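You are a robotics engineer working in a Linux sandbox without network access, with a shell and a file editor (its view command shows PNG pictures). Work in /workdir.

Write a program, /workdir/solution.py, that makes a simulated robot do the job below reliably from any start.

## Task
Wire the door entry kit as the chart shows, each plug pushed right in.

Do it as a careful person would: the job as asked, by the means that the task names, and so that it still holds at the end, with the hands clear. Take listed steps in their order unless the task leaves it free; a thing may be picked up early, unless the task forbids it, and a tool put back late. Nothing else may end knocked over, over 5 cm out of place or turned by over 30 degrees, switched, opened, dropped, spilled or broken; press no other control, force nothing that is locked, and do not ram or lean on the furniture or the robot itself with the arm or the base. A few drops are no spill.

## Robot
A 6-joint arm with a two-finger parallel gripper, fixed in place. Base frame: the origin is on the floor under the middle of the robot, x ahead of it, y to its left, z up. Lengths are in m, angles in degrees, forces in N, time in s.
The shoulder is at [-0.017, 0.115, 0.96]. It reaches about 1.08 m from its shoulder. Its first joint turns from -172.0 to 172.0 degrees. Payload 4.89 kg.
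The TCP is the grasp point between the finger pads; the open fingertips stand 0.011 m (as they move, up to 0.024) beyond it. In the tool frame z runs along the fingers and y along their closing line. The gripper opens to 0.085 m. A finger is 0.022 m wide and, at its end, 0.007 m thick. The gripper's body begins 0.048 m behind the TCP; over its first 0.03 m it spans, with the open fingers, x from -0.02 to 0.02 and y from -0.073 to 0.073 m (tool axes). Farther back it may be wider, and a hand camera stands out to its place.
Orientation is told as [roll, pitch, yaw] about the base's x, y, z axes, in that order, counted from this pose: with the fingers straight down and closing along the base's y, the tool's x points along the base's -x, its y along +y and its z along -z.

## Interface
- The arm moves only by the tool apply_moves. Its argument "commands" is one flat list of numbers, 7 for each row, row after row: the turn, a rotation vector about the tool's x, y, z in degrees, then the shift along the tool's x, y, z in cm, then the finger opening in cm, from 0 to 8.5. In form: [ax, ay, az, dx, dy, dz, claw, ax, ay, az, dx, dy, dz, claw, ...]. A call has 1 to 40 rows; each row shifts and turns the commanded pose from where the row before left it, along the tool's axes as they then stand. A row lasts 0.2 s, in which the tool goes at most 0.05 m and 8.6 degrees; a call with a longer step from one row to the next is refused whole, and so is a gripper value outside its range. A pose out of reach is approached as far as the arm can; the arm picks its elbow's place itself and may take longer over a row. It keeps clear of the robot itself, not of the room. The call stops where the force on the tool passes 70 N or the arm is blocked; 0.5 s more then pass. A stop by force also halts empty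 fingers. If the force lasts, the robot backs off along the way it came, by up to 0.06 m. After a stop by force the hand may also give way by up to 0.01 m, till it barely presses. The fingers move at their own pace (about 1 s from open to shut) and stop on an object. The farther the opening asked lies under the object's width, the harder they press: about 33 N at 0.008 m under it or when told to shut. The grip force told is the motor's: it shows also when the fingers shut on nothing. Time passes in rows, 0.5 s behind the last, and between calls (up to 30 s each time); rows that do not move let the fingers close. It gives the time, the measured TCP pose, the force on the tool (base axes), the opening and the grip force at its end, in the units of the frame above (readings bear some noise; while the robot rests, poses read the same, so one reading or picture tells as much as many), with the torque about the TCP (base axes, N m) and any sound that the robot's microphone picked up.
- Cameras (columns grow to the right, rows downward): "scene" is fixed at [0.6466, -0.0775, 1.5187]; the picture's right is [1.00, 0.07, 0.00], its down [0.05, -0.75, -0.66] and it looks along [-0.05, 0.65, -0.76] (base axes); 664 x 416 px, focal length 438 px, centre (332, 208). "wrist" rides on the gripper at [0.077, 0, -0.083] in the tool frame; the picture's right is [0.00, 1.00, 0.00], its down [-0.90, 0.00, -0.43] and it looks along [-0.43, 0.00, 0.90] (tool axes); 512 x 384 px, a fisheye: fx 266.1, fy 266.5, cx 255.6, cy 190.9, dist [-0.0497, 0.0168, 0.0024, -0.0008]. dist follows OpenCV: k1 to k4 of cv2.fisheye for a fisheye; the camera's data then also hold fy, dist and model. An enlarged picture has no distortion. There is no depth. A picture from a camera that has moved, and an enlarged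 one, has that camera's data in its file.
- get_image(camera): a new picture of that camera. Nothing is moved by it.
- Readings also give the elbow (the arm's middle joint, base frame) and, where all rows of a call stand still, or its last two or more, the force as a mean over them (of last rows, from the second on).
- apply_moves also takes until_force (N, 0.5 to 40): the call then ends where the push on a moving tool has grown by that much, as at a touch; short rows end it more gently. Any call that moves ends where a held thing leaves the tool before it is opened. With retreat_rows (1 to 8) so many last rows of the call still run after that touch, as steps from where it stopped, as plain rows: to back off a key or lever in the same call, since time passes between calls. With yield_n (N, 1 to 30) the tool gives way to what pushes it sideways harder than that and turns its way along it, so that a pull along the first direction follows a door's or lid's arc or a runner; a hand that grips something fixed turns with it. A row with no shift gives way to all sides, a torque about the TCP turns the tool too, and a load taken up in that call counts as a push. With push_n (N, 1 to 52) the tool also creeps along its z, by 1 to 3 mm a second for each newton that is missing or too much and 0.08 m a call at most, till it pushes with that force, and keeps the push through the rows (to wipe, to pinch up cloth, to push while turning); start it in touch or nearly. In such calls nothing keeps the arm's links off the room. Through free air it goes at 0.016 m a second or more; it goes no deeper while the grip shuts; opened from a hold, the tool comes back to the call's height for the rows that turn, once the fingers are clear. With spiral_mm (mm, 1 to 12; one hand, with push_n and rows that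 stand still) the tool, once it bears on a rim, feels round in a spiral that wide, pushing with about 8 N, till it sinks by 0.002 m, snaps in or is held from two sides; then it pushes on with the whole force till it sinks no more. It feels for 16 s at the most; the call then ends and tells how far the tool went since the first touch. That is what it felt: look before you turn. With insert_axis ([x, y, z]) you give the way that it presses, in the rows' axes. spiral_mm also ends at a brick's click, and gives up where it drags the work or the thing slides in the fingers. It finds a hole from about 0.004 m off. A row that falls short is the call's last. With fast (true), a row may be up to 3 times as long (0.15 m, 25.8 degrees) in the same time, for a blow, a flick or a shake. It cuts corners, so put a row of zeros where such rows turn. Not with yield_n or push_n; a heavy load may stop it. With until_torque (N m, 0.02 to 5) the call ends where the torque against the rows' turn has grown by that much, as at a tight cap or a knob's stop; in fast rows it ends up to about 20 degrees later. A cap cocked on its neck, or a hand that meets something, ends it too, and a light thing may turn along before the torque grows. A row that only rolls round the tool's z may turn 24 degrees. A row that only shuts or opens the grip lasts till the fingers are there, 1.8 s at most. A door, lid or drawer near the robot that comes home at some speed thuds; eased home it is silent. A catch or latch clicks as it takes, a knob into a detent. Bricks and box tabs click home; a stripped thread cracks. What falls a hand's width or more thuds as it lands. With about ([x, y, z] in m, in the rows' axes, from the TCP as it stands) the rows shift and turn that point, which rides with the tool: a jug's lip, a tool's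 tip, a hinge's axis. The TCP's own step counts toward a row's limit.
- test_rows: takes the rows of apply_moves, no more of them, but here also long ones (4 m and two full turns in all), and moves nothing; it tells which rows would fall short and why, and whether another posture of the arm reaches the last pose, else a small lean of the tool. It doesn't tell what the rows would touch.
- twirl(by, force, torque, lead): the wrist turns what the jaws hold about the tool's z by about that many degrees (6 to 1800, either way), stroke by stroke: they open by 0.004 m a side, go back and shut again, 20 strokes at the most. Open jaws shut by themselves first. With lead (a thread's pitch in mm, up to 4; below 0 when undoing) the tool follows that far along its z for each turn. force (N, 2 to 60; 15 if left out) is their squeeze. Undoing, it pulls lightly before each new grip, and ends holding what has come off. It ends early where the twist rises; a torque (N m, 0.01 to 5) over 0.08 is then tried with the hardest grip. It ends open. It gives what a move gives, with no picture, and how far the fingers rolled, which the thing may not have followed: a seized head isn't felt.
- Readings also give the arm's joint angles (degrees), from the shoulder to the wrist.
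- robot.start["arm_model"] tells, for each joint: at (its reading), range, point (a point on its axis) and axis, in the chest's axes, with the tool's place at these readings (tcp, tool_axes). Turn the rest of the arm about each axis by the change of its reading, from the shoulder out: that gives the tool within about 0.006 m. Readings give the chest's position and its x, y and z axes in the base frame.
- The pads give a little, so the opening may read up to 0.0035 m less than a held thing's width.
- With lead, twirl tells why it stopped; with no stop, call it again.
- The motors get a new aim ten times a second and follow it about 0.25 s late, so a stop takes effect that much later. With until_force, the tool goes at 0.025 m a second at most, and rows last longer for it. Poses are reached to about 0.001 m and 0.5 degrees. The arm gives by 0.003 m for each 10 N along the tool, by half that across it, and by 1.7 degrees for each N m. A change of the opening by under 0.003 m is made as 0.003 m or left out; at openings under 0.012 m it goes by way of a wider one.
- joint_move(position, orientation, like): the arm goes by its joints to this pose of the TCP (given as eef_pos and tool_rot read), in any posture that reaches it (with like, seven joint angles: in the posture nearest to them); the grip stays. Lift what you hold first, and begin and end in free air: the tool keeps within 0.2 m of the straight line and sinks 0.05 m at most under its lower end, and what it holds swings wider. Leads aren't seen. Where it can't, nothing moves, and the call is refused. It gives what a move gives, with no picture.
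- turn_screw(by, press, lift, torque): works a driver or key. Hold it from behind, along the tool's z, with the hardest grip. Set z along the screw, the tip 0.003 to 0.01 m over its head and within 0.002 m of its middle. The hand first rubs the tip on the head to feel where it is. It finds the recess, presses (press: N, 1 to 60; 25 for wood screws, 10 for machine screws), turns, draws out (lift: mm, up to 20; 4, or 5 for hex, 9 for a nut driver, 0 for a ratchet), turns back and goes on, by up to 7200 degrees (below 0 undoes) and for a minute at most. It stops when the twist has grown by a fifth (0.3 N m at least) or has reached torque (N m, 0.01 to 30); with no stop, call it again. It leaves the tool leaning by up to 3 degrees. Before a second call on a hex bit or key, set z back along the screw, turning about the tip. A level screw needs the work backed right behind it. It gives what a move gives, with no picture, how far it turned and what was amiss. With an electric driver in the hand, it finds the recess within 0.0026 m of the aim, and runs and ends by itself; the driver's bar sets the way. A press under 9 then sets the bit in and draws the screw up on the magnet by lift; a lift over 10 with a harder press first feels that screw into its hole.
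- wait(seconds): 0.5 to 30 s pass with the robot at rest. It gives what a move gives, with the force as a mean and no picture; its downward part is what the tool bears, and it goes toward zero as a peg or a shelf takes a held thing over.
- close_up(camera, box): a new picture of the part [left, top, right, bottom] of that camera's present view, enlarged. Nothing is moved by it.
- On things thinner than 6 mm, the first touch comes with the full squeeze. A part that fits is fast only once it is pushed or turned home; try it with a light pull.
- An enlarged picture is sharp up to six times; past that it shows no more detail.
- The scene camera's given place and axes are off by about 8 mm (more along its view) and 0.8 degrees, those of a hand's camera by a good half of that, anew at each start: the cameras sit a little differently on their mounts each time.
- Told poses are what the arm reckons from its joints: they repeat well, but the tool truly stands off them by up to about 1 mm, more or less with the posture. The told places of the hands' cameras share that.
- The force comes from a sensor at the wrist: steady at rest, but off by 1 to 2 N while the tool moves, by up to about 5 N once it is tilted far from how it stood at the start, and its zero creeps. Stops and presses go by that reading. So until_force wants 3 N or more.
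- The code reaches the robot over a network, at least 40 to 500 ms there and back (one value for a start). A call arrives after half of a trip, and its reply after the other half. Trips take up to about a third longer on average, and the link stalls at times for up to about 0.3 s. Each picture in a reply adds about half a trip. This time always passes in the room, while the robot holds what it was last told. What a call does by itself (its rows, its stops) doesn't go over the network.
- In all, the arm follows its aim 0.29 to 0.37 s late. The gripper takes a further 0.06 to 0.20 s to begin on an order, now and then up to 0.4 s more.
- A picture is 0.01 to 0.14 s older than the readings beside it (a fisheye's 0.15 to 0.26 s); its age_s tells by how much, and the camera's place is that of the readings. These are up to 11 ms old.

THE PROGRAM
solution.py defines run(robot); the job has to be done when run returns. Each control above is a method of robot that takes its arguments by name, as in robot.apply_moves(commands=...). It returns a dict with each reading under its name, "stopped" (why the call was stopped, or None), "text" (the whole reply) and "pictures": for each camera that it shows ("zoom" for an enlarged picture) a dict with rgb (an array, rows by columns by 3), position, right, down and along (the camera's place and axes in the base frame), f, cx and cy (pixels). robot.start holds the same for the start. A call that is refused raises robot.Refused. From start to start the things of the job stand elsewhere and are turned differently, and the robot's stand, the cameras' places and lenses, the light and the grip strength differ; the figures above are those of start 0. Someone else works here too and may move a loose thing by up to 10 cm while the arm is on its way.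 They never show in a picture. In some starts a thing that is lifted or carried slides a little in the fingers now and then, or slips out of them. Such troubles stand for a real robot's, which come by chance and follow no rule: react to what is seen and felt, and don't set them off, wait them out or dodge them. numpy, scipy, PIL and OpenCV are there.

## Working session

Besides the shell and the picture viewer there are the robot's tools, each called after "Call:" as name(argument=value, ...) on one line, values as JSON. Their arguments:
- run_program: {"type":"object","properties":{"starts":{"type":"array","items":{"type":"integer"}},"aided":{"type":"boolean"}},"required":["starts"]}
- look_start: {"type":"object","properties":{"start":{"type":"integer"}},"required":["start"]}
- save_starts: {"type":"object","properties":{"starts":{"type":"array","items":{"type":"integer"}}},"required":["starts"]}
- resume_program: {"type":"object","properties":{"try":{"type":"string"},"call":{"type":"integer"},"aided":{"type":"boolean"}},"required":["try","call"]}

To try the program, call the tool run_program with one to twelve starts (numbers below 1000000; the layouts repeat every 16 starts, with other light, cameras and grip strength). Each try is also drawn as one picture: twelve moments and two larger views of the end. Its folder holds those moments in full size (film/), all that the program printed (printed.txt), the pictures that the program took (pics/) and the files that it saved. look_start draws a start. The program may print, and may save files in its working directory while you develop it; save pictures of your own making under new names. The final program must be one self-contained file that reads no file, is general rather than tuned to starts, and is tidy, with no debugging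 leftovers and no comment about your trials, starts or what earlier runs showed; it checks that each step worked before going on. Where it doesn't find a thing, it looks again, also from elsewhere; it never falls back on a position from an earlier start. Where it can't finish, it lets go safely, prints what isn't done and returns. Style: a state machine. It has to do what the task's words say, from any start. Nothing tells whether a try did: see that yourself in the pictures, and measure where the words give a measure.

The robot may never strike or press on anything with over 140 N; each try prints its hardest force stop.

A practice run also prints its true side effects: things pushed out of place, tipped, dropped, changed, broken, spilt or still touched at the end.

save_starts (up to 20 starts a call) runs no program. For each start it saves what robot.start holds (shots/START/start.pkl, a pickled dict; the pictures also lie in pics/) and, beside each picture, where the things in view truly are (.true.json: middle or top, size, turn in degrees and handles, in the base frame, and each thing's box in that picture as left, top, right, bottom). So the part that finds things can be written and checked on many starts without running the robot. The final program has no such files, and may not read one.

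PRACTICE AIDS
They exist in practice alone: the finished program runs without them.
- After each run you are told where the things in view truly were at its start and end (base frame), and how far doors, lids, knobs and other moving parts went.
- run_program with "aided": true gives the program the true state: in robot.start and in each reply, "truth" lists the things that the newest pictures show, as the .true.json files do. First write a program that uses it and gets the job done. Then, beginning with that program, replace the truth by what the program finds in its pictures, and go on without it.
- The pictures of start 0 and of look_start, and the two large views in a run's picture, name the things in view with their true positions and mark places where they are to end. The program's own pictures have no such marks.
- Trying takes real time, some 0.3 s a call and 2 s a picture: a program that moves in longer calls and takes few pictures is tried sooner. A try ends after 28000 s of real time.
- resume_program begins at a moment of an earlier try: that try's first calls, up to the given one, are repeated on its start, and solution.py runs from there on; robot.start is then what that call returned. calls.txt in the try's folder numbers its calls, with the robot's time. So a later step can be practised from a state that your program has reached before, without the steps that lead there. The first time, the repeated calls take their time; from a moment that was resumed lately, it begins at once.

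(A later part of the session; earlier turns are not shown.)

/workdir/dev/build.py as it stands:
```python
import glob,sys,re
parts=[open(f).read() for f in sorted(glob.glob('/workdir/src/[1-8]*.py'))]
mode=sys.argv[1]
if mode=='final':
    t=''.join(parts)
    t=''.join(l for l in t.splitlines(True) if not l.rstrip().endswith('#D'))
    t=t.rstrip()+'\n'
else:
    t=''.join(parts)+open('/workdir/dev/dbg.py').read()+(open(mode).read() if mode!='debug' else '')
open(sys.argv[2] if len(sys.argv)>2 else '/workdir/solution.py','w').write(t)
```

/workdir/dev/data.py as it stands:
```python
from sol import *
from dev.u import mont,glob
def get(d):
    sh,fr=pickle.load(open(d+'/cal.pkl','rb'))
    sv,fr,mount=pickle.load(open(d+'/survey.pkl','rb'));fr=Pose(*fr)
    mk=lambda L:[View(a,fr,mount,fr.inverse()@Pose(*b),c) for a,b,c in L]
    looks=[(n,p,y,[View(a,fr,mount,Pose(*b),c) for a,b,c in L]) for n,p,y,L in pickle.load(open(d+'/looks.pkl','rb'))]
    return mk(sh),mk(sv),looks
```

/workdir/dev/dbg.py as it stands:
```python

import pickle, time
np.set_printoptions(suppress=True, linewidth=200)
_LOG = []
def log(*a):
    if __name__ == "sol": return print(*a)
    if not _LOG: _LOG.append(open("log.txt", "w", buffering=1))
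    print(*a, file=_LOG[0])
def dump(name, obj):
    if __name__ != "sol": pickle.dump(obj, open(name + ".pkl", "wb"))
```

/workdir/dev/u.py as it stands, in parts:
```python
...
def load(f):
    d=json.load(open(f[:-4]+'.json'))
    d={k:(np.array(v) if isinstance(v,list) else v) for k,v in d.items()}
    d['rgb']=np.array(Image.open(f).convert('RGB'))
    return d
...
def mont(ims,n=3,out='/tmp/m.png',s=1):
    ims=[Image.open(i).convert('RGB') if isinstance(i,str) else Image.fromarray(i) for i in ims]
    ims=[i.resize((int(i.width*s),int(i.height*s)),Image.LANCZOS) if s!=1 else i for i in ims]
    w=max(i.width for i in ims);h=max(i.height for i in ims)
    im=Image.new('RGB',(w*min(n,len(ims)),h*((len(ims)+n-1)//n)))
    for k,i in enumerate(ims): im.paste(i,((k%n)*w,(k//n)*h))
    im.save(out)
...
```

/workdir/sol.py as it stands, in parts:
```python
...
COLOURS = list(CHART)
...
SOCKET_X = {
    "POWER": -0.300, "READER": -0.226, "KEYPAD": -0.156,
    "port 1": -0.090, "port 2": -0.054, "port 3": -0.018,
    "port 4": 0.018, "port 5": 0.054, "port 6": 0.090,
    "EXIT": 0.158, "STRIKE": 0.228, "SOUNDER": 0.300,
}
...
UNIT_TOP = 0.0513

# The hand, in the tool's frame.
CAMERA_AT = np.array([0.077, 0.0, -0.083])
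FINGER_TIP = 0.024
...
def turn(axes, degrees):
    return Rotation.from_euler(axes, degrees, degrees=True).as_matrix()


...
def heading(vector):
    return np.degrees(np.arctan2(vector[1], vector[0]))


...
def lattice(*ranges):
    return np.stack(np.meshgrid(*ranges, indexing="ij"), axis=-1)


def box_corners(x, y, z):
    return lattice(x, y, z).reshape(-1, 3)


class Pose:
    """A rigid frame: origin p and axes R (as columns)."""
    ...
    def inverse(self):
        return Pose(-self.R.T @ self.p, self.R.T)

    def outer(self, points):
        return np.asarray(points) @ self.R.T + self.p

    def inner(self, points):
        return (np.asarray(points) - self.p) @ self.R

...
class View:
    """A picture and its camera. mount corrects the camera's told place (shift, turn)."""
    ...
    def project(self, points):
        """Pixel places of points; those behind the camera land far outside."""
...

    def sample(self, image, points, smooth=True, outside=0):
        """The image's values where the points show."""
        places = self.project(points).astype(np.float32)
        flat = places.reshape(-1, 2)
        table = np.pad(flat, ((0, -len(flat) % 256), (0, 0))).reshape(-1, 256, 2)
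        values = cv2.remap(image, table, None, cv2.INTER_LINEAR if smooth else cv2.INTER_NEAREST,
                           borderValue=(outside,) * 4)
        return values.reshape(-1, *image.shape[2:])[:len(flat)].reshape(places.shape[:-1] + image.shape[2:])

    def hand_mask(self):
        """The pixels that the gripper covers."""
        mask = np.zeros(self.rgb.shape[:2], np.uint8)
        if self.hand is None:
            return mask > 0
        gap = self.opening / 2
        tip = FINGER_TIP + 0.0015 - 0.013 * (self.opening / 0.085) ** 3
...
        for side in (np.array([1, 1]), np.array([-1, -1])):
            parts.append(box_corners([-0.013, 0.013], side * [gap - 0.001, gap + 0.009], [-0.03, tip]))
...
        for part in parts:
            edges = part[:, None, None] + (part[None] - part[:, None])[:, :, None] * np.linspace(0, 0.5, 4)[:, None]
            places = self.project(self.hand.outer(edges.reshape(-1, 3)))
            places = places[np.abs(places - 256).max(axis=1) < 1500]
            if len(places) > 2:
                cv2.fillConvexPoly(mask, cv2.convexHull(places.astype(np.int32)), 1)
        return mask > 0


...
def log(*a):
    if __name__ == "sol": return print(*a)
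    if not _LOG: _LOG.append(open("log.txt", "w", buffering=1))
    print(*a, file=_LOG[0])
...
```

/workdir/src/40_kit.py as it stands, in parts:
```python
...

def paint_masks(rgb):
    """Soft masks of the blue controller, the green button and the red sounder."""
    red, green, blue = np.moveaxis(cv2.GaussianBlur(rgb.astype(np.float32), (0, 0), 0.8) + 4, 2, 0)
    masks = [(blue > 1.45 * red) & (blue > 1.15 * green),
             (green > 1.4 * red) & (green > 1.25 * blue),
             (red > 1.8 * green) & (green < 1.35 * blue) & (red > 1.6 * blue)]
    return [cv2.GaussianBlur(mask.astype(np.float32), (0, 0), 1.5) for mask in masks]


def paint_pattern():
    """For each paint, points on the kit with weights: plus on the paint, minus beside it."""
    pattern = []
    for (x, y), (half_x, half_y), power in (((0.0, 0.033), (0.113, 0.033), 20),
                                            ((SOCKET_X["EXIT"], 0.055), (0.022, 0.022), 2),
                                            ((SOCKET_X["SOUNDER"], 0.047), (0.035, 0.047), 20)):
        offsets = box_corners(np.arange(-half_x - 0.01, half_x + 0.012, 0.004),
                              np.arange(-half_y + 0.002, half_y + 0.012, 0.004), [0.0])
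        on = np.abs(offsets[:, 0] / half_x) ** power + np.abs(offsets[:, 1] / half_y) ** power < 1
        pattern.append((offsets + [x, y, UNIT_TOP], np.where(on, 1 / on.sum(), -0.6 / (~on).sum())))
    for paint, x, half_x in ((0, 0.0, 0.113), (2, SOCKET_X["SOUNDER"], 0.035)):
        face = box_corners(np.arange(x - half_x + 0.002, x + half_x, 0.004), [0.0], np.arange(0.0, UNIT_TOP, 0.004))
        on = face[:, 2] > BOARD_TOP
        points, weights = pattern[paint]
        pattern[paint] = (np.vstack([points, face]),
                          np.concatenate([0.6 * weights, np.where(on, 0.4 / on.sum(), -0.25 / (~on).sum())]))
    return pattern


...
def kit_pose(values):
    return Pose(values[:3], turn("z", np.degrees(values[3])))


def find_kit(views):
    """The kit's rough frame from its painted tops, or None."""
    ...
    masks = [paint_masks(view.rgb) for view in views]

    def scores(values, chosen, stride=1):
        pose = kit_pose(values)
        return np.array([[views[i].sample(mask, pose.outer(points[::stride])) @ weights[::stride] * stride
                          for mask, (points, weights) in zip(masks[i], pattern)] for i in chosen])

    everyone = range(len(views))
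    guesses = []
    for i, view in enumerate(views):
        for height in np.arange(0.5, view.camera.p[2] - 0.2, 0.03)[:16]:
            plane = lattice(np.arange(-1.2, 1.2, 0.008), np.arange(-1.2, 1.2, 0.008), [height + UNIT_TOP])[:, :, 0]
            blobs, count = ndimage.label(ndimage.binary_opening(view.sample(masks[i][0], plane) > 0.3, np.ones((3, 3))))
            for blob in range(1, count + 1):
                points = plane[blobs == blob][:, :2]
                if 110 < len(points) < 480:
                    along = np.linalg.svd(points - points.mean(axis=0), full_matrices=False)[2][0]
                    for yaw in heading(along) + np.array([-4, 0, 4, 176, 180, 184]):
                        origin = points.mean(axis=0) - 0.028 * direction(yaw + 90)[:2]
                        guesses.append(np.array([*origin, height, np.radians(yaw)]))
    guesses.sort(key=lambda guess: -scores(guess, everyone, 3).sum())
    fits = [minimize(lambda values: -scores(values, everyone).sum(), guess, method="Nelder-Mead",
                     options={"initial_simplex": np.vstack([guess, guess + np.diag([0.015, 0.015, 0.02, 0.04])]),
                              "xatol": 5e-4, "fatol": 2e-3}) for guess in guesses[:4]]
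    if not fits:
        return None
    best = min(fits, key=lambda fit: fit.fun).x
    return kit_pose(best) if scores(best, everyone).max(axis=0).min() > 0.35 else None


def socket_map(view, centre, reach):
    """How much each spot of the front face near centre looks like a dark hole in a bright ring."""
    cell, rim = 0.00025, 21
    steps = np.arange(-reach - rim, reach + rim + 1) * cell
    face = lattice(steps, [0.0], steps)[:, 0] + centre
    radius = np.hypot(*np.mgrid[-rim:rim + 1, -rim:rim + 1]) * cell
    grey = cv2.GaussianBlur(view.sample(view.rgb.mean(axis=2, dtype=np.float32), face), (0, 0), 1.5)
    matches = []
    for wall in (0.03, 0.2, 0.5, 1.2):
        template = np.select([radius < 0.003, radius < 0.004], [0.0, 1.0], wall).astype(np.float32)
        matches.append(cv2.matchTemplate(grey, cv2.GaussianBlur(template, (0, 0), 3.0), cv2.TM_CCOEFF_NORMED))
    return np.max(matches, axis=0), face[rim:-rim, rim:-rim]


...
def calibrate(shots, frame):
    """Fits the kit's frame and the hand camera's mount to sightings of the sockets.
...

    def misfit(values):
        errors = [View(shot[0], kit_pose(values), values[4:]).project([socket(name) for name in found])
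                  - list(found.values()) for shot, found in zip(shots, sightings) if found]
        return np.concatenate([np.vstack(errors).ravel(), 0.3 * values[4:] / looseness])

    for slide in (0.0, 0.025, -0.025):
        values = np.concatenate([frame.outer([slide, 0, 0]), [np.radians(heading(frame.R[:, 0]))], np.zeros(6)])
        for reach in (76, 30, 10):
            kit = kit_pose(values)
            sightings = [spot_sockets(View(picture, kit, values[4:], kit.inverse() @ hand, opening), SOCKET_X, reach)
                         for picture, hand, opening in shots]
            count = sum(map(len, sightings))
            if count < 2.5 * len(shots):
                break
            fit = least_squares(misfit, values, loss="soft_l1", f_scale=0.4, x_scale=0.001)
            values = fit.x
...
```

View /tmp/m.png

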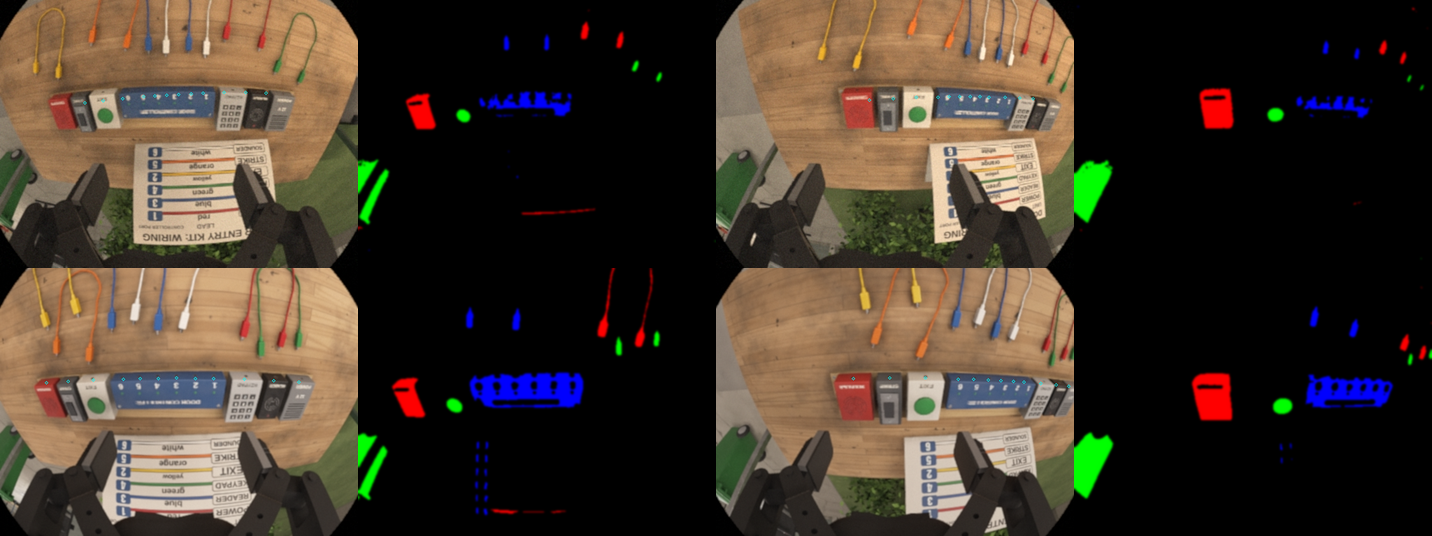

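```bash
cd /workdir; python3 - <<'E'
from dev.ed import sub
sub('src/30_cam.py','''    def sample(self''','''    def ray(self, column, row):
        lens = self.picture
        flat = np.array([(column - lens["cx"]) / lens["f"], (row - lens["cy"]) / lens.get("fy", lens["f"])])
        if lens.get("model") == "fisheye":
            angle = radius = np.linalg.norm(flat) + 1e-12
            for _ in range(5):
                angle = radius / np.polyval([*lens["dist"][::-1], 1.0], angle ** 2)
            flat *= np.tan(angle) / radius
        return self.camera.R @ [*flat, 1.0]

    def sample(self''')
t=open('src/40_kit.py').read()
a=t.index('def paint_masks');b=t.index('def paint_pattern')
t=t[:a]+'''def paint_masks(rgb):
    """Soft masks of the blue controller, the green button and the red sounder."""
    image = cv2.GaussianBlur(rgb.astype(np.float32), (0, 0), 0.8) + 4
    dimmest = image.min(axis=2)
    white = np.median(image[dimmest >= np.percentile(dimmest, 98)], axis=0)
    red, green, blue = np.moveaxis(image / white, 2, 0)
    masks = [(blue > 1.4 * red) & (blue > 1.15 * green),
             (green > 1.35 * red) & (green > 1.2 * blue),
             (red > 1.6 * green) & (green < 1.25 * blue) & (red > 1.5 * blue)]
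    closed = [cv2.morphologyEx(mask.astype(np.float32), cv2.MORPH_CLOSE, np.ones((5, 5))) for mask in masks]
    return [cv2.GaussianBlur(mask, (0, 0), 1.5) for mask in closed]


def blob_middles(mask):
    solid = cv2.morphologyEx((mask > 0.5).astype(np.uint8), cv2.MORPH_OPEN, np.ones((5, 5)))
    _, _, stats, middles = cv2.connectedComponentsWithStats(solid)
    return middles[1 + np.argsort(-stats[1:, cv2.CC_STAT_AREA])[:8]]


'''+t[b:]
a=t.index('    guesses = []');b=t.index('    guesses.sort')
t=t[:a]+'''    guesses = []
    for view, (blue, green, red) in zip(views, masks):
        for mask, mark in ((blue, np.array([0.0, 0.028])), (green, np.array([SOCKET_X["EXIT"], 0.055]))):
            apart = np.array([SOCKET_X["SOUNDER"], 0.042]) - mark
            for pair in itertools.product(blob_middles(mask), blob_middles(red)):
                first, second = (ray / max(-ray[2], 1e-3) for ray in (view.ray(*middle) for middle in pair))
                depth = np.linalg.norm(apart) / (np.linalg.norm(second - first) + 1e-9)
                if 0.1 < depth < 1.4:
                    yaw = heading(second - first) - heading(apart)
                    origin = view.camera.p + depth * first - turn("z", yaw) @ [*mark, UNIT_TOP]
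                    guesses.append(np.array([*origin, np.radians(yaw)]))
'''+t[b:]
t=t.replace('''    return kit_pose(best) if scores(best, everyone).max(axis=0).min() > 0.35 else None''','''    log("kit", best.round(3), scores(best, everyone).round(2).tolist())  #D
    return kit_pose(best) if scores(best, everyone).max(axis=0).min() > 0.4 else None''')
t=t.replace('''    steps = np.arange(-reach - rim, reach + rim + 1) * cell
    face = lattice(steps, [0.0], steps)[:, 0] + centre''','''    across, upward = (np.arange(-count, count + 1) * cell for count in np.round(np.array(reach) / cell) + rim)
    face = lattice(across, [0.0], upward)[:, 0] + centre''')
t=t.replace('(76, 30, 10)','((0.018, 0.032), (0.012, 0.018), (0.003, 0.003))')
open('src/40_kit.py','w').write(t)
E
python3 dev/build.py debug sol.py; python3 -c "
from dev.data import *
from dev.u import load
import sol
for d in sorted(glob.glob('runs/00[56]*')):
    k=find_kit([View(load(f)) for f in sorted(glob.glob(d+'/pics/*wrist.png'))[1:3]])
    sh,fr=pickle.load(open(d+'/cal.pkl','rb'));sh=[(a,Pose(*b),c) for a,b,c in sh]
    if 'start4' not in d: print(calibrate(sh,k) is not None,end=' ')
sol.log=lambda *a:0
for s in range(16):
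    d=pickle.load(open(f'shots/{s}/start.pkl','rb'))
    V=[View(p) for p in d['pictures'].values()]
    print([k and float(k.p[2].round(3)) for k in (find_kit(V),find_kit(V[:1]))],end=' ')
"
```

```text
kit [ 0.625  0.688  0.74  -0.789] [[0.81, 0.83, 0.73], [0.78, 0.83, 0.8]]
calib [6, 3, 6, 5, 8, 6, 3, 6] [0.19 0.38] [ 0.615   0.6865  0.7414 -0.785 ] [ 5.1 -2.6 -2.3 -1.9  0.4  2. ]
True kit [ 0.718  0.51   0.737 -0.787] [[0.87, 0.76, 0.74], [0.86, 0.82, 0.8]]
calib [6, 3, 6, 4, 9, 6, 3, 7] [0.14 0.27] [ 0.7207  0.5085  0.7395 -0.7854] [-4.9  1.1  2.  -8.3  4.5  3.1]
True kit [ 0.654  0.588  0.737 -0.793] [[0.8, 0.81, 0.68], [0.79, 0.85, 0.76]]
calib [6, 3, 6, 4, 8, 6, 3, 6] [0.18 0.37] [ 0.65    0.5797  0.7399 -0.7854] [  1.6   2.1  -1.8  10.4 -10.6  -4.9]
True kit [ 0.655  0.659  0.729 -0.787] [[0.88, 0.82, 0.72], [0.86, 0.84, 0.84]]
calib [6, 3, 6, 4, 9, 6, 3, 6] [0.36 0.67] [ 0.6493  0.6508  0.7387 -0.7854] [  3.6   1.7  -8.6   2.2 -11.5   0.3]
True kit [ 0.625  0.688  0.739 -0.786] [[0.82, 0.79, 0.73], [0.82, 0.83, 0.81]]
calib [6, 3, 6, 5, 8, 6, 3, 6] [0.17 0.37] [ 0.615   0.6864  0.7417 -0.7851] [ 5.  -2.5 -2.5 -2.2  0.4  2.3]
True kit [ 0.69   0.542  0.729 -0.788] [[0.84, 0.8, 0.75], [0.83, 0.84, 0.82]]
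calib [6, 3, 6, 3, 10, 6, 3, 6] [0.21 0.35] [ 0.6859  0.5433  0.7406 -0.7864] [ 0.9  6.2 -7.3 -2.7  4.7  2.3]
True kit [ 0.652  0.653  0.74  -0.788] [[0.86, 0.82, 0.75], [0.85, 0.84, 0.82]]
calib [6, 3, 6, 6, 9, 6, 3, 6] [0.2  0.37] [ 0.6504  0.6502  0.7405 -0.785 ] [-0.7  0.8  0.9  0.3 -1.8  2. ]
True kit [ 0.725  0.577  0.74  -0.788] [[0.8, 0.79, 0.72], [0.8, 0.81, 0.77]]
kit [ 0.653  0.588  0.738 -0.792] [[0.82, 0.8, 0.72], [0.82, 0.84, 0.81]]
calib [6, 3, 5, 5, 8, 6, 2, 6] [0.18 0.31] [ 0.6501  0.5797  0.7399 -0.7856] [  1.5   2.1  -1.8   9.9 -10.3  -4.4]
True kit [ 0.687  0.557  0.738 -0.787] [[0.82, 0.81, 0.71], [0.8, 0.85, 0.81]]
calib [6, 3, 6, 5, 9, 6, 3, 6] [0.22 0.35] [ 0.6854  0.5446  0.74   -0.785 ] [-4.1 -3.  -3.1  0.9 -9.   0.6]
True [0.748, 0.77] [0.743, 0.748] [0.755, 0.773] [0.741, 0.764] [0.732, 0.758] [0.732, 0.753] [0.728, 0.755] [0.748, 0.76] [0.746, 0.748] [0.736, 0.748] [0.73, 0.693] [0.742, 0.746] [0.744, 0.706] [0.732, 0.745] [0.749, 0.753] [0.739, 0.733] 
```

Call:
save_starts(starts=[16,17,18,19,20,21,22,23,24,25,26,27,28,29,30,31,32,33,34,35])

```text
shots/16: start.pkl, pics/000_scene.true.json, pics/000_wrist.true.json
shots/17: start.pkl, pics/000_scene.true.json, pics/000_wrist.true.json
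shots/18: start.pkl, pics/000_scene.true.json, pics/000_wrist.true.json
shots/19: start.pkl, pics/000_scene.true.json, pics/000_wrist.true.json
shots/20: start.pkl, pics/000_scene.true.json, pics/000_wrist.true.json
shots/21: start.pkl, pics/000_scene.true.json, pics/000_wrist.true.json
shots/22: start.pkl, pics/000_scene.true.json, pics/000_wrist.true.json
shots/23: start.pkl, pics/000_scene.true.json, pics/000_wrist.true.json
shots/24: start.pkl, pics/000_scene.true.json, pics/000_wrist.true.json
shots/25: start.pkl, pics/000_scene.true.json, pics/000_wrist.true.json
shots/26: start.pkl, pics/000_scene.true.json, pics/000_wrist.true.json
shots/27: start.pkl, pics/000_scene.true.json, pics/000_wrist.true.json
shots/28: start.pkl, pics/000_scene.true.json, pics/000_wrist.true.json
shots/29: start.pkl, pics/000_scene.true.json, pics/000_wrist.true.json
shots/30: start.pkl, pics/000_scene.true.json, pics/000_wrist.true.json
shots/31: start.pkl, pics/000_scene.true.json, pics/000_wrist.true.json
shots/32: start.pkl, pics/000_scene.true.json, pics/000_wrist.true.json
shots/33: start.pkl, pics/000_scene.true.json, pics/000_wrist.true.json
shots/34: start.pkl, pics/000_scene.true.json, pics/000_wrist.true.json
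shots/35: start.pkl, pics/000_scene.true.json, pics/000_wrist.true.json
```

```bash
cd /workdir; cat > src/50_label.py <<'E'
# ---------------------------------------------------------------- telling the leads by colour

WHITE = COLOURS.index("white")
NOTHING, UNSEEN = len(COLOURS), len(COLOURS) + 1

# Shares of red, green and blue after white balance.
WOOD_SHARES = np.array([0.402, 0.333, 0.265])
LEAD_SHARES = {"red": (0.605, 0.19, 0.205), "blue": (0.19, 0.30, 0.51), "green": (0.23, 0.48, 0.29),
               "yellow": (0.487, 0.395, 0.118), "orange": (0.565, 0.295, 0.14)}
# Boxes of the kit that share a lead's colour.
LOOKALIKES = [("blue", [-0.115, 0.115], [-0.002, 0.3], [0.01, 0.054]),
              ("red", [0.262, 0.338], [-0.002, 0.1], [0.01, 0.054]),
              ("white", [-0.338, 0.262], [-0.002, 0.3], [0.01, 0.054])]


def white_point(views):
    """The colour that the camera gives to the exit button's white case."""
    case = box_corners(SOCKET_X["EXIT"] + np.arange(-0.028, 0.029, 0.003), np.arange(0.004, 0.028, 0.003), [UNIT_TOP])
    seen = []
    for view in views:
        free = view.sample((~view.hand_mask()).astype(np.uint8), case, smooth=False) > 0
        if np.linalg.norm(view.camera.p - case[0]) < 0.3:
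            seen.append(view.sample(view.rgb, case)[free])
    return np.median(np.vstack(seen), axis=0)


def disc(radius):
    size = 2 * int(round(radius)) + 1
    return cv2.getStructuringElement(cv2.MORPH_ELLIPSE, (size, size))


def label_leads(view, white):
    """For each pixel the index of the lead that shows there, NOTHING or UNSEEN."""
    zoom = np.sqrt(view.picture["f"] / 266)
    image = cv2.GaussianBlur((view.rgb / white).astype(np.float32), (0, 0), 0.6 * zoom) + 0.004
    light = image.sum(axis=2)
    shares = image / light[..., None]
    hand = view.hand_mask()

    spokes = np.array([LEAD_SHARES[colour] for colour in COLOURS[:WHITE]]) - WOOD_SHARES
    lengths = np.linalg.norm(spokes, axis=1)
    along = (shares - WOOD_SHARES) @ (spokes.T / lengths)
    nearest = along.argmax(axis=2)
    strength = along.max(axis=2) / lengths[nearest]
    needed = np.array([0.45, 0.55, 0.5, 0.6, 0.6])[nearest]
    labels = np.where((strength > needed) & (light > 0.3), nearest, NOTHING).astype(np.uint8)

    warmth = shares[..., 0] - shares[..., 2]
    wood = ((labels == NOTHING) & (warmth > 0.08) & (light > 0.3) & ~hand).astype(np.uint8)
    window = (int(45 * zoom),) * 2
    typical = np.median(image[..., 2][wood > 0]) if wood.any() else 0.4
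    ground = (cv2.blur(image[..., 2] * wood, window) + 0.02 * typical) / (cv2.blur(wood.astype(np.float32), window) + 0.02)
    cold = np.isin(labels, [COLOURS.index("blue"), COLOURS.index("green")]).astype(np.uint8)
    fringe = cv2.dilate(cold, disc(2 * zoom)) > 0
    pale = (labels == NOTHING) & (warmth < 0.058) & (image[..., 2] > ground * np.where(fringe, 1.45, 0.85))
    pale = cv2.morphologyEx(pale.astype(np.uint8), cv2.MORPH_OPEN, np.ones((int(2 * zoom),) * 2, np.uint8))
    bright = (pale & (image[..., 2] > 1.35 * ground)).astype(np.uint8)
    labels[(pale & cv2.dilate(bright, disc(8 * zoom ** 2))) > 0] = WHITE

    table = np.zeros_like(wood)
    _, parts, stats, _ = cv2.connectedComponentsWithStats(cv2.erode(wood, disc(3)))
    large = np.isin(parts, 1 + np.flatnonzero(stats[1:, cv2.CC_STAT_AREA] > 600)).astype(np.uint8)
    if large.any():
        cv2.fillConvexPoly(table, cv2.convexHull(cv2.findNonZero(large)), 1)
    if view.picture.get("model") == "fisheye":
        labels[(cv2.dilate(table, disc(2)) == 0) & (labels == WHITE)] = UNSEEN
    for colour, *box in LOOKALIKES:
        labels[view.cover([box_corners(*box)]) & (labels == COLOURS.index(colour))] = UNSEEN
    labels[hand | (light < 0.06)] = UNSEEN
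    return labels


E
python3 - <<'E'
from dev.ed import sub
t=open('src/30_cam.py').read()
a=t.index('    def hand_mask')
t=t[:a]+'''    def cover(self, solids):
        """The pixels covered by convex solids, each given by its corners."""
        mask = np.zeros(self.rgb.shape[:2], np.uint8)
        for corners in solids:
            spans = (corners[None] - corners[:, None])[:, :, None] * np.linspace(0, 0.5, 4)[:, None]
            places = self.project((corners[:, None, None] + spans).reshape(-1, 3))
            places = places[np.abs(places - 256).max(axis=1) < 1500]
            if len(places) > 2:
                cv2.fillConvexPoly(mask, cv2.convexHull(places.astype(np.int32)), 1)
        return mask > 0

    def hand_mask(self):
        """The pixels that the gripper covers."""
        gap = self.opening / 2
        tip = FINGER_TIP + 0.0015 - 0.013 * (self.opening / 0.085) ** 3
        parts = [box_corners([-0.02, 0.02], [-0.04, 0.04], [-0.07, -0.046])]
        for side in (np.array([1, 1]), np.array([-1, -1])):
            parts.append(box_corners([-0.013, 0.013], side * [gap - 0.0005, gap + 0.009], [-0.03, tip]))
            parts.append(box_corners([-0.015, 0.015], side * [gap + 0.003, gap + 0.018], [-0.04, tip - 0.02]))
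            parts.append(box_corners([-0.02, 0.02], side * [gap + 0.002, 0.075], [-0.07, tip - 0.04]))
        return self.cover([self.hand.outer(part) for part in parts])


'''
open('src/30_cam.py','w').write(t)
sub('src/50_label.py','''    for colour, *box in LOOKALIKES:
        labels[view.cover([box_corners(*box)]) & (labels == COLOURS.index(colour))] = UNSEEN
''','''    for colour, (left, right), depth, height in LOOKALIKES:
        cuts = np.linspace(left, right, int((right - left) / 0.04) + 2)
        slices = [box_corners(pair, depth, height) for pair in zip(cuts, cuts[1:])]
        labels[view.cover(slices) & (labels == COLOURS.index(colour))] = UNSEEN
''')
E
cat >> dev/data.py <<'E'
COL=np.array([(255,0,0),(0,80,255),(0,200,0),(255,255,0),(255,128,0),(255,255,255),(40,40,40),(90,0,90)],np.uint8)
def getl(d):
    cal,sv,looks=get(d);W=white_point(cal)
    for v in cal+sv+[v for l in looks for v in l[3]]: v.labels=label_leads(v,W)
    return cal,sv,looks
E
python3 dev/build.py debug sol.py; python3 -c "
from dev.data import *
import sol
sol.log=lambda *a:0
for s in range(16,36):
    d=pickle.load(open(f'shots/{s}/start.pkl','rb'))
    V=[View(p) for p in d['pictures'].values()]
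    print([k and float(k.p[2].round(3)) for k in (find_kit(V),find_kit(V[:1]))],end=' ')
ims=[]
for s in (10,13,2,8):
    t=time.time();cal,sv,looks=getl(f'runs/006_start{s}');print((time.time()-t)/43)
    for v in (sv[2],looks[2][3][0]): ims+=[v.rgb[:384],COL[v.labels][:384]]
mont(ims,4,s=.75)
"
```

```text
[0.755, 0.735] [0.722, 0.727] [0.747, 0.738] [0.736, 0.764] [0.735, 0.748] [0.731, 0.742] [0.739, 0.756] [0.722, 0.729] [0.726, 0.733] [0.733, 0.727] [0.726, 0.746] [0.741, 0.758] [0.738, 0.733] [0.74, 0.754] [0.718, 0.729] [0.737, 0.747] [0.734, 0.741] [0.732, 0.734] [0.742, 0.761] [0.705, 0.744] 0.04580689585486124
0.04534395350966343
0.04776836550512979
0.044421123903851174
```

View /tmp/m.png

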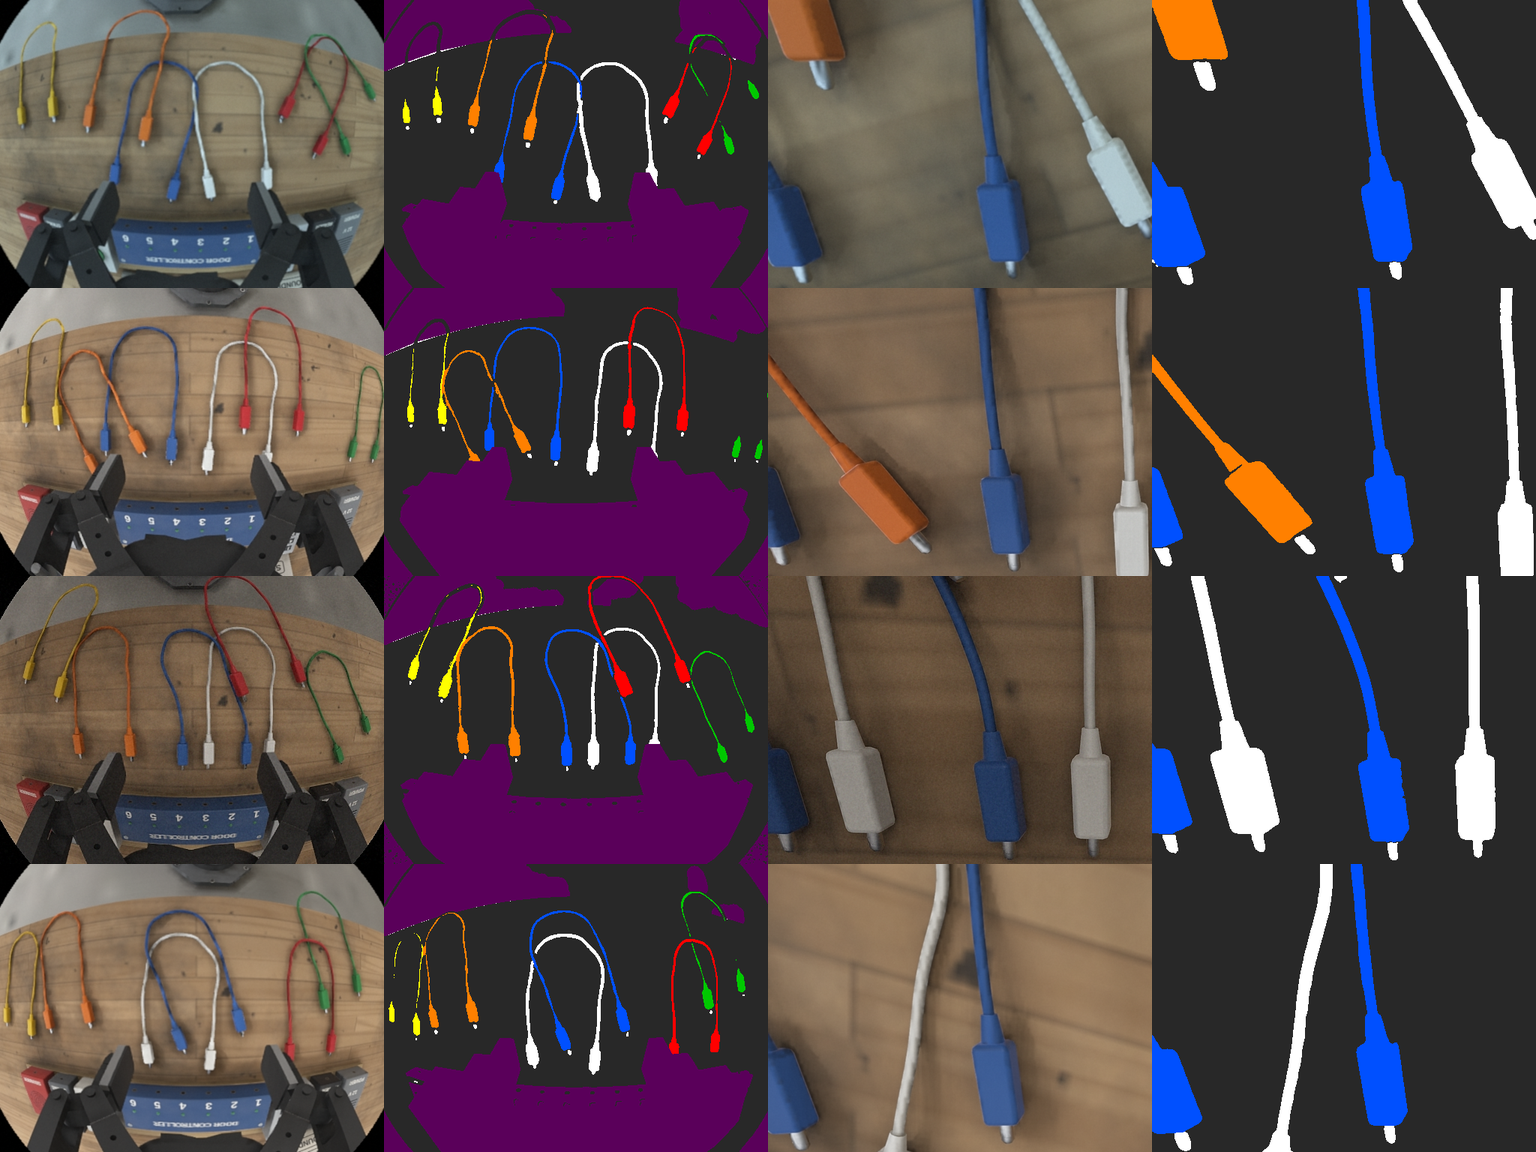

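```bash
cd /workdir; python3 - <<'E'
from dev.ed import sub
sub('src/10_head.py','''# The hand, in''','''# A plug's own frame: origin in the middle of its square body, x toward the pin.
BODY_HALF = np.array([0.015, 0.007, 0.007])
BODY_ROUNDING = 0.0022
PLUG_END = 0.026
PIN_RADIUS = 0.0028
CORD_RADIUS = 0.0022

# The hand, in''')
E
cat > src/60_plug.py <<'E'
# ---------------------------------------------------------------- finding plugs

def boot_radius(x):
    return np.interp(x, [-PLUG_END, -BODY_HALF[0]], [0.003, 0.0045])


def inside_plug(points, margin=0.0):
    """Which points (plug frame) lie in its body, pin, boot or first bit of cord."""
    x, radius = points[..., 0], np.hypot(points[..., 1], points[..., 2])
    thickness = np.select([x > 0, x > -PLUG_END], [PIN_RADIUS, boot_radius(x)], CORD_RADIUS)
    round_parts = (x < PLUG_END + margin) & (x > -PLUG_END - 0.012) & (radius < thickness + margin)
    return round_parts | (np.abs(points) < BODY_HALF + margin).all(axis=-1)


def plug_outline(eye):
    """Points of a plug's outline as seen from eye, and their outward normals (plug frame)."""
    corners = box_corners([-1, 1], [-1, 1], [-1, 1]) * (BODY_HALF - BODY_ROUNDING)
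    screen = np.linalg.svd(eye[None])[2]
    seen = (corners - eye) @ screen.T
    hull = cv2.convexHull((1000 * seen[:, 1:] / seen[:, :1]).astype(np.float32), returnPoints=False).ravel()
    points, normals = [], []
    for start, end in zip(corners[hull], corners[np.roll(hull, 1)]):
        normal = np.cross(end - start, eye - start)
        normal *= np.sign(normal @ start) / np.linalg.norm(normal)
        for share in np.linspace(0.05, 0.95, int(np.linalg.norm(end - start) / 0.0015)):
            points.append(start + share * (end - start) + BODY_ROUNDING * normal)
            normals.append(normal)
    sideways = np.array([0, -eye[2], eye[1]]) / np.hypot(eye[1], eye[2])
    for x, side in itertools.product(np.arange(-0.0245, -0.016, 0.001), (1, -1)):
        points.append([x, 0, 0] + side * boot_radius(x) * sideways)
        normals.append(side * sideways)
    points, normals = np.array(points), np.array(normals)
    sights = (points - eye) / np.linalg.norm(eye)
    lines = (points + 0.0012 * normals)[:, None] + sights[:, None] * np.arange(-0.03, 0.03, 0.001)[:, None]
    clear = ~inside_plug(lines, 0.0003).any(axis=1)
    return points[clear], normals[clear]


def outline_offsets(view, index, pose, reach):
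    """How far outside a plug's modelled outline its colour ends: (points, normals, offsets, trust)."""
    points, normals = plug_outline(pose.inner(view.camera.p))
    steps = np.linspace(-reach, reach, 41)
    labels = view.sample(view.labels, pose.outer(points[:, None] + normals[:, None] * steps[:, None]),
                         smooth=False, outside=UNSEEN)
    own = labels == index
    edge = np.cumsum(own - 0.5 - 0.45 * (steps > reach / 2) * np.maximum.accumulate(~own & (steps > 0), axis=1), axis=1).argmax(axis=1)
    rows = np.arange(len(edge))
    beyond = labels[rows, np.minimum(edge + 3, 40)]
    trust = (own[rows, edge] & (edge < 39)) * np.select([beyond == NOTHING, beyond == UNSEEN], [1.0, 0.0], 0.25)
    return points, normals, steps[edge] + reach / 40, trust


def fit_plug(views, index, pose, slack, reaches=(0.005, 0.004, 0.003, 0.002, 0.002)):
    """Fits a plug's pose to its outline in the views. Gives the pose and the share that matches.

    slack is how far the pose may be off: shifts (m) and turns (degrees) along its own axes.
    """
    start = pose
    stiffness = np.diag(0.0007 / np.array([*slack[:3], *np.radians(slack[3:]), 0.0003])) ** 2
    for reach in reaches:
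        found = [outline_offsets(view, index, pose, reach) for view in views]
        points, normals, offsets, trust = (np.concatenate(column) for column in zip(*found))
        slopes = np.column_stack([normals, np.cross(points, normals), np.ones(len(points))])
        back = pose.inverse() @ start
        pull = stiffness @ [*back.p, *Rotation.from_matrix(back.R).as_rotvec(), 0.0]
        change = np.zeros(7)
        for scale in np.array([1.0, 0.4, 0.2, 0.15]) * reach:
            weights = trust / (1 + ((offsets - slopes @ change) / scale) ** 2)
            change = np.linalg.solve(slopes.T * weights @ slopes + stiffness, slopes.T * weights @ offsets + pull)
        pose = pose @ Pose(change[:3], Rotation.from_rotvec(change[3:6]).as_matrix())
    fit_plug.last = (change[6], points, normals, offsets - slopes @ change, trust)  #D
    return pose, np.mean((trust > 0) & (np.abs(offsets - slopes @ change) < 0.0008))


def plug_pattern():
    """Points that are a plug's colour, and points around them that are not (plug frame)."""
    body = box_corners(np.linspace(-0.013, 0.013, 6), [-0.005, 0.0, 0.005], [-0.004, 0.004])
    tail = box_corners(np.arange(-0.034, -0.017, 0.0015), [0.0], [0.0])
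    around = np.vstack([box_corners(np.linspace(-0.013, 0.013, 4), [-0.014, 0.014], [0.0]),
                        box_corners([-0.032, -0.027, -0.022], [-0.008, 0.008], [0.0]),
                        box_corners([0.023, 0.029, 0.033], [-0.005, 0.005], [0.0]),
                        box_corners([0.029, 0.032, 0.035, 0.038], [-0.0015, 0.0015], [0.0])])
    return np.vstack([body, tail]), around


PLUG_ON, PLUG_OFF = plug_pattern()


def plug_scores(views, index, centres, axes):
    """How well plugs at these centres and axes explain the views, from below 0 to 1."""
    on, off = (centres[..., None, :] + points @ np.swapaxes(axes, -1, -2) for points in (PLUG_ON, PLUG_OFF))
    total, seen = 0.0, 0.0
    for view in views:
        labels = view.sample(view.labels, on, smooth=False, outside=UNSEEN)
        spill = view.sample(view.labels, off, smooth=False, outside=UNSEEN) == index
        total = total + (labels == index).mean(axis=-1) - (labels == NOTHING).mean(axis=-1) - 0.6 * spill.mean(axis=-1)
        seen = seen + (labels != UNSEEN).mean(axis=-1)
    return total / np.maximum(seen, 1.2)


def thick_spots(view, index):
    """Rays to the places where a lead's colour is too wide for a cord."""
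    mask = cv2.morphologyEx((view.labels == index).astype(np.uint8), cv2.MORPH_CLOSE, disc(view.picture["f"] / 70))
    mask &= view.labels != NOTHING
    depth = cv2.GaussianBlur(cv2.distanceTransform(mask, cv2.DIST_L2, 5), (0, 0), view.picture["f"] / 130)
    pixel = view.camera.p[2] / view.picture["f"]
    rays = []
    while depth.max() * pixel > 0.0028 and len(rays) < 6:
        row, column = np.unravel_index(depth.argmax(), depth.shape)
        cv2.circle(depth, (int(column), int(row)), int(0.014 / pixel), 0, -1)
        ray = view.ray(column, row)
        if -ray[2] > 0.6 * np.linalg.norm(ray):
            rays.append(ray / -ray[2])
    return rays


def find_plugs(views, colour):
    """The poses of the plugs of one colour that the views show, best first, two at most."""
    index = COLOURS.index(colour)
    axes = turn("z", np.arange(0, 360, 10.0)[:, None])
    slides = np.array([-0.009, -0.0045, 0.0, 0.0045, 0.009])[:, None, None] * axes[:, :, 0]
    heights = np.arange(0.007, 0.062, 0.006)
    found = []
    for view in views:
        for ray in thick_spots(view, index):
            line = view.camera.p + np.outer(view.camera.p[2] - heights, ray)
            if any(score > 0.75 and np.linalg.norm(line - pose.p, axis=1).min() < 0.014 for score, pose in found):
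                continue
            near = sorted(views, key=lambda other: np.linalg.norm(other.camera.p - line[0]))[:3]
            centres = line[:, None, None] + slides
            scores = plug_scores(near, index, centres, axes) - 1.5 * centres[..., 2]
            best = np.unravel_index(scores.argmax(), scores.shape)
            if scores[best] < 0.2:
                continue
            pose, match = fit_plug(near, index, Pose(centres[best], axes[best[2]]), [0.005, 0.005, 0.004, 12, 10, 15])
            score = 0.6 * plug_scores(near, index, pose.p, pose.R) + 0.4 * match
            on_kit = pose.p[1] > -0.008 and abs(pose.p[0]) < 0.34 and pose.p[2] < UNIT_TOP + 0.004
            if score > 0.42 and not on_kit and pose.p[1] < 0.03:
                found.append((score, pose))
    plugs = []
    for score, pose in sorted(found, key=lambda item: -item[0]):
        if all(np.linalg.norm(pose.p - other.p) > 0.012 and not inside_plug(other.inner(pose.p), 0.003) for other in plugs):
            pose.score = score  #D
            plugs.append(pose)
    return plugs[:2]


E
cat >> dev/dbg.py <<'E'
def show(p):
    return "[%.1f %.1f %.1f | %.1f %.1f %.1f%s]" % (*(p.p * 1000), *Rotation.from_matrix(p.R).as_euler("ZYX", degrees=True), " s%.2f" % p.score if hasattr(p, "score") else "")
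E
python3 dev/build.py debug sol.py; python3 -c "
from dev.data import *
A=[]
for s in (10,13,2,8):
    cal,sv,looks=getl(f'runs/006_start{s}')
    t=time.time();S={c:find_plugs(sv,c) for c in COLOURS};print(s,round(time.time()-t,1),[[round(float(p.score),2) for p in S[c]] for c in S],[show(p) for p in S['white']])
    E=[];E2=[]
    for n,p,y,L in looks:
        q=min(find_plugs(L,n),key=lambda q:np.linalg.norm(q.p-p));r=min(S[n],key=lambda q:np.linalg.norm(q.p-p))
        fit_plug(L,COLOURS.index(n),q,[.005]*3+[20]*3);A.append(fit_plug.last)
        f=lambda q:np.r_[(q.p-p)*1000,Rotation.from_matrix(q.R).as_euler('ZYX',degrees=True)-[y,0,0],q.score,q.p[2]*1000]
        E.append(np.r_[f(q),A[-1][0]*1000]);E2.append(f(r))
    print(np.mean(E,0).round(2),np.std(E,0).round(2));print(np.mean(E2,0).round(2),np.std(E2,0).round(2))
P,N,R,T=[np.concatenate([a[i] for a in A]) for i in (1,2,3,4)]
for nm,m in dict(side=(abs(N[:,0])<.1)&(P[:,0]>-.015),front=N[:,0]>.5,rear=N[:,0]<-.5,b1=P[:,0]<-.022,b2=(P[:,0]>-.02)&(P[:,0]<-.0162)).items(): print(nm,np.percentile(R[m&(T>.5)]*1000,[10,50,90]).round(2),m.sum())
"
```

```text
10 0.6 [[0.94, 0.94], [0.93, 0.85], [0.91, 0.88], [0.87, 0.86], [0.93, 0.89], [0.87, 0.87]] ['[-30.9 -56.0 8.9 | 100.5 -4.0 -9.5 s0.87]', '[-118.6 -65.9 8.0 | 97.2 -2.8 1.0 s0.87]']
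[-0.6   1.52  1.47  0.03 -0.44 -1.64  0.98  6.79 -0.23] [0.32 0.51 0.5  0.51 1.34 1.71 0.01 0.5  0.08]
[-0.57  1.52  1.2   0.31 -1.38 -3.28  0.9   6.52] [0.55 0.6  1.02 0.55 1.5  4.61 0.03 1.02]
13 0.7 [[0.93, 0.9], [0.97, 0.92], [0.86, 0.85], [0.77, 0.74], [0.88, 0.85], [0.9, 0.83]] ['[-27.4 -66.2 7.7 | 86.0 -0.6 -0.7 s0.90]', '[-116.7 -59.0 6.8 | 85.2 0.6 1.5 s0.83]']
[ 0.58 -0.16  0.43 -0.02  0.1  -1.67  0.98  6.86 -0.22] [0.38 0.65 0.42 0.35 0.71 1.7  0.01 0.42 0.08]
[ 1.08  0.05  0.09  0.09 -1.5  -5.48  0.87  6.52] [0.4  0.4  0.89 0.69 2.45 8.37 0.07 0.89]
2 0.7 [[0.97, 0.89], [0.95, 0.88], [0.95, 0.93], [0.88, 0.86], [0.91, 0.91], [0.95, 0.88]] ['[-23.8 -67.8 7.9 | 90.2 -2.6 -3.4 s0.95]', '[-113.2 -69.2 7.4 | 88.5 -0.7 2.6 s0.88]']
[-0.24  0.52  0.12 -0.13 -0.42 -1.36  0.98  6.82 -0.13] [0.46 0.36 0.4  0.33 0.49 5.1  0.   0.76 0.09]
[ 0.57  0.2   0.43 -0.35 -1.75 -0.74  0.91  7.13] [0.5  0.74 0.54 0.55 0.86 6.36 0.03 0.62]
8 0.6 [[0.88, 0.87], [0.95, 0.94], [0.95, 0.87], [0.79, 0.78], [0.93, 0.84], [0.9, 0.76]] ['[-21.7 -41.8 8.7 | 85.2 -1.9 0.4 s0.90]', '[69.4 -50.5 9.4 | 97.1 -9.8 -2.0 s0.76]']
[-0.35  0.4   0.    0.02 -0.37 -0.34  0.99  6.97 -0.17] [0.43 0.44 0.33 0.23 0.39 1.48 0.   0.33 0.07]
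[-0.17  0.52 -0.04  0.22 -1.64 -3.23  0.88  6.93] [0.44 0.38 0.4  0.92 0.82 4.69 0.06 0.4 ]
side [-0.3  -0.07  0.12] 4380
front [0.14 0.71 1.49] 466
rear [-0.01  0.3   0.81] 511
b1 [-0.22  0.01  0.2 ] 720
b2 [-0.16  0.07  0.32] 819
```

```bash
cd /workdir; sed -i 's/BODY_HALF = np.array(\[0.015,/BODY_HALF = np.array([0.0155,/; s/^BODY_ROUNDING.*/BODY_ROUNDING = 0.0025/' src/10_head.py; cat > src/65_cord.py <<'E'
# ---------------------------------------------------------------- following cords

def trace_cord(views, colour, plugs):
    """The cord's way over the table between its plugs, and the colours of the leads that hide it."""
    index = COLOURS.index(colour)
    ends = np.array([plug.outer([-PLUG_END, 0, 0]) for plug in plugs])
    cell = 0.00125
    low = np.array([ends[:, 0].min() - 0.16, -0.42])
    floor = lattice(np.arange(low[0], ends[:, 0].max() + 0.16, cell), np.arange(low[1], 0.06, cell), [0.004])[:, :, 0]
    labels = np.full(floor.shape[:2], UNSEEN)
    for view in sorted(views, key=lambda view: abs(view.camera.p[0] - ends[:, 0].mean()))[:2]:
        labels = np.where(labels == UNSEEN, view.sample(view.labels, floor, smooth=False, outside=UNSEEN), labels)
    cost = np.select([labels == index, labels == NOTHING, labels == UNSEEN], [1.0, 25.0, 5.0], 8.0).ravel()
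    number = np.arange(cost.size).reshape(labels.shape)
    pairs = [(number[1:], number[:-1], 1), (number[:, 1:], number[:, :-1], 1),
             (number[1:, 1:], number[:-1, :-1], 1.41), (number[1:, :-1], number[:-1, 1:], 1.41)]
    heads, tails = (np.concatenate([pair[k].ravel() for pair in pairs]) for k in (0, 1))
    weights = np.concatenate([length * (cost[a] + cost[b]).ravel() for a, b, length in pairs])
    first, last = number[tuple(np.clip((ends[:, :2] - low) / cell, 0, np.array(labels.shape) - 1).astype(int).T)]
    previous = dijkstra(coo_matrix((weights, (heads, tails)), (cost.size,) * 2), False, first, True)[1]
    way = [last]
    while way[-1] != first:
        way.append(previous[way[-1]])
    crossed = np.bincount(labels.ravel()[way], minlength=len(COLOURS))
    above = {other for k, other in enumerate(COLOURS) if k != index and crossed[k] >= 2}
    return ndimage.gaussian_filter1d(floor.reshape(-1, 3)[way[::-1], :2], 5, axis=0, mode="nearest"), above


E
python3 dev/build.py debug sol.py; python3 -c "
from dev.data import *
for s in (10,13,2,8):
    cal,sv,looks=getl(f'runs/006_start{s}')
    S={c:find_plugs(sv,c) for c in COLOURS};t=time.time()
    for c in S:
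        w,ab=trace_cord(sv,c,S[c]);print(c,np.linalg.norm(np.diff(w,axis=0),axis=1).sum().round(3),ab or '',end='; ')
    print(time.time()-t)
"
```

```text
red 0.161 {'green'}; blue 0.334 {'orange', 'white'}; green 0.34 {'red'}; yellow 0.22 ; orange 0.297 ; white 0.332 {'blue'}; 0.24060916900634766
red 0.335 ; blue 0.335 {'orange'}; green 0.335 ; yellow 0.292 {'white'}; orange 0.337 ; white 0.334 {'red'}; 0.22114968299865723
red 0.32 ; blue 0.335 {'red'}; green 0.333 ; yellow 0.24 ; orange 0.333 ; white 0.333 {'red', 'blue'}; 0.2014446258544922
red 0.334 ; blue 0.335 ; green 0.331 {'red'}; yellow 0.334 ; orange 0.334 ; white 0.339 {'blue'}; 0.21935176849365234
```

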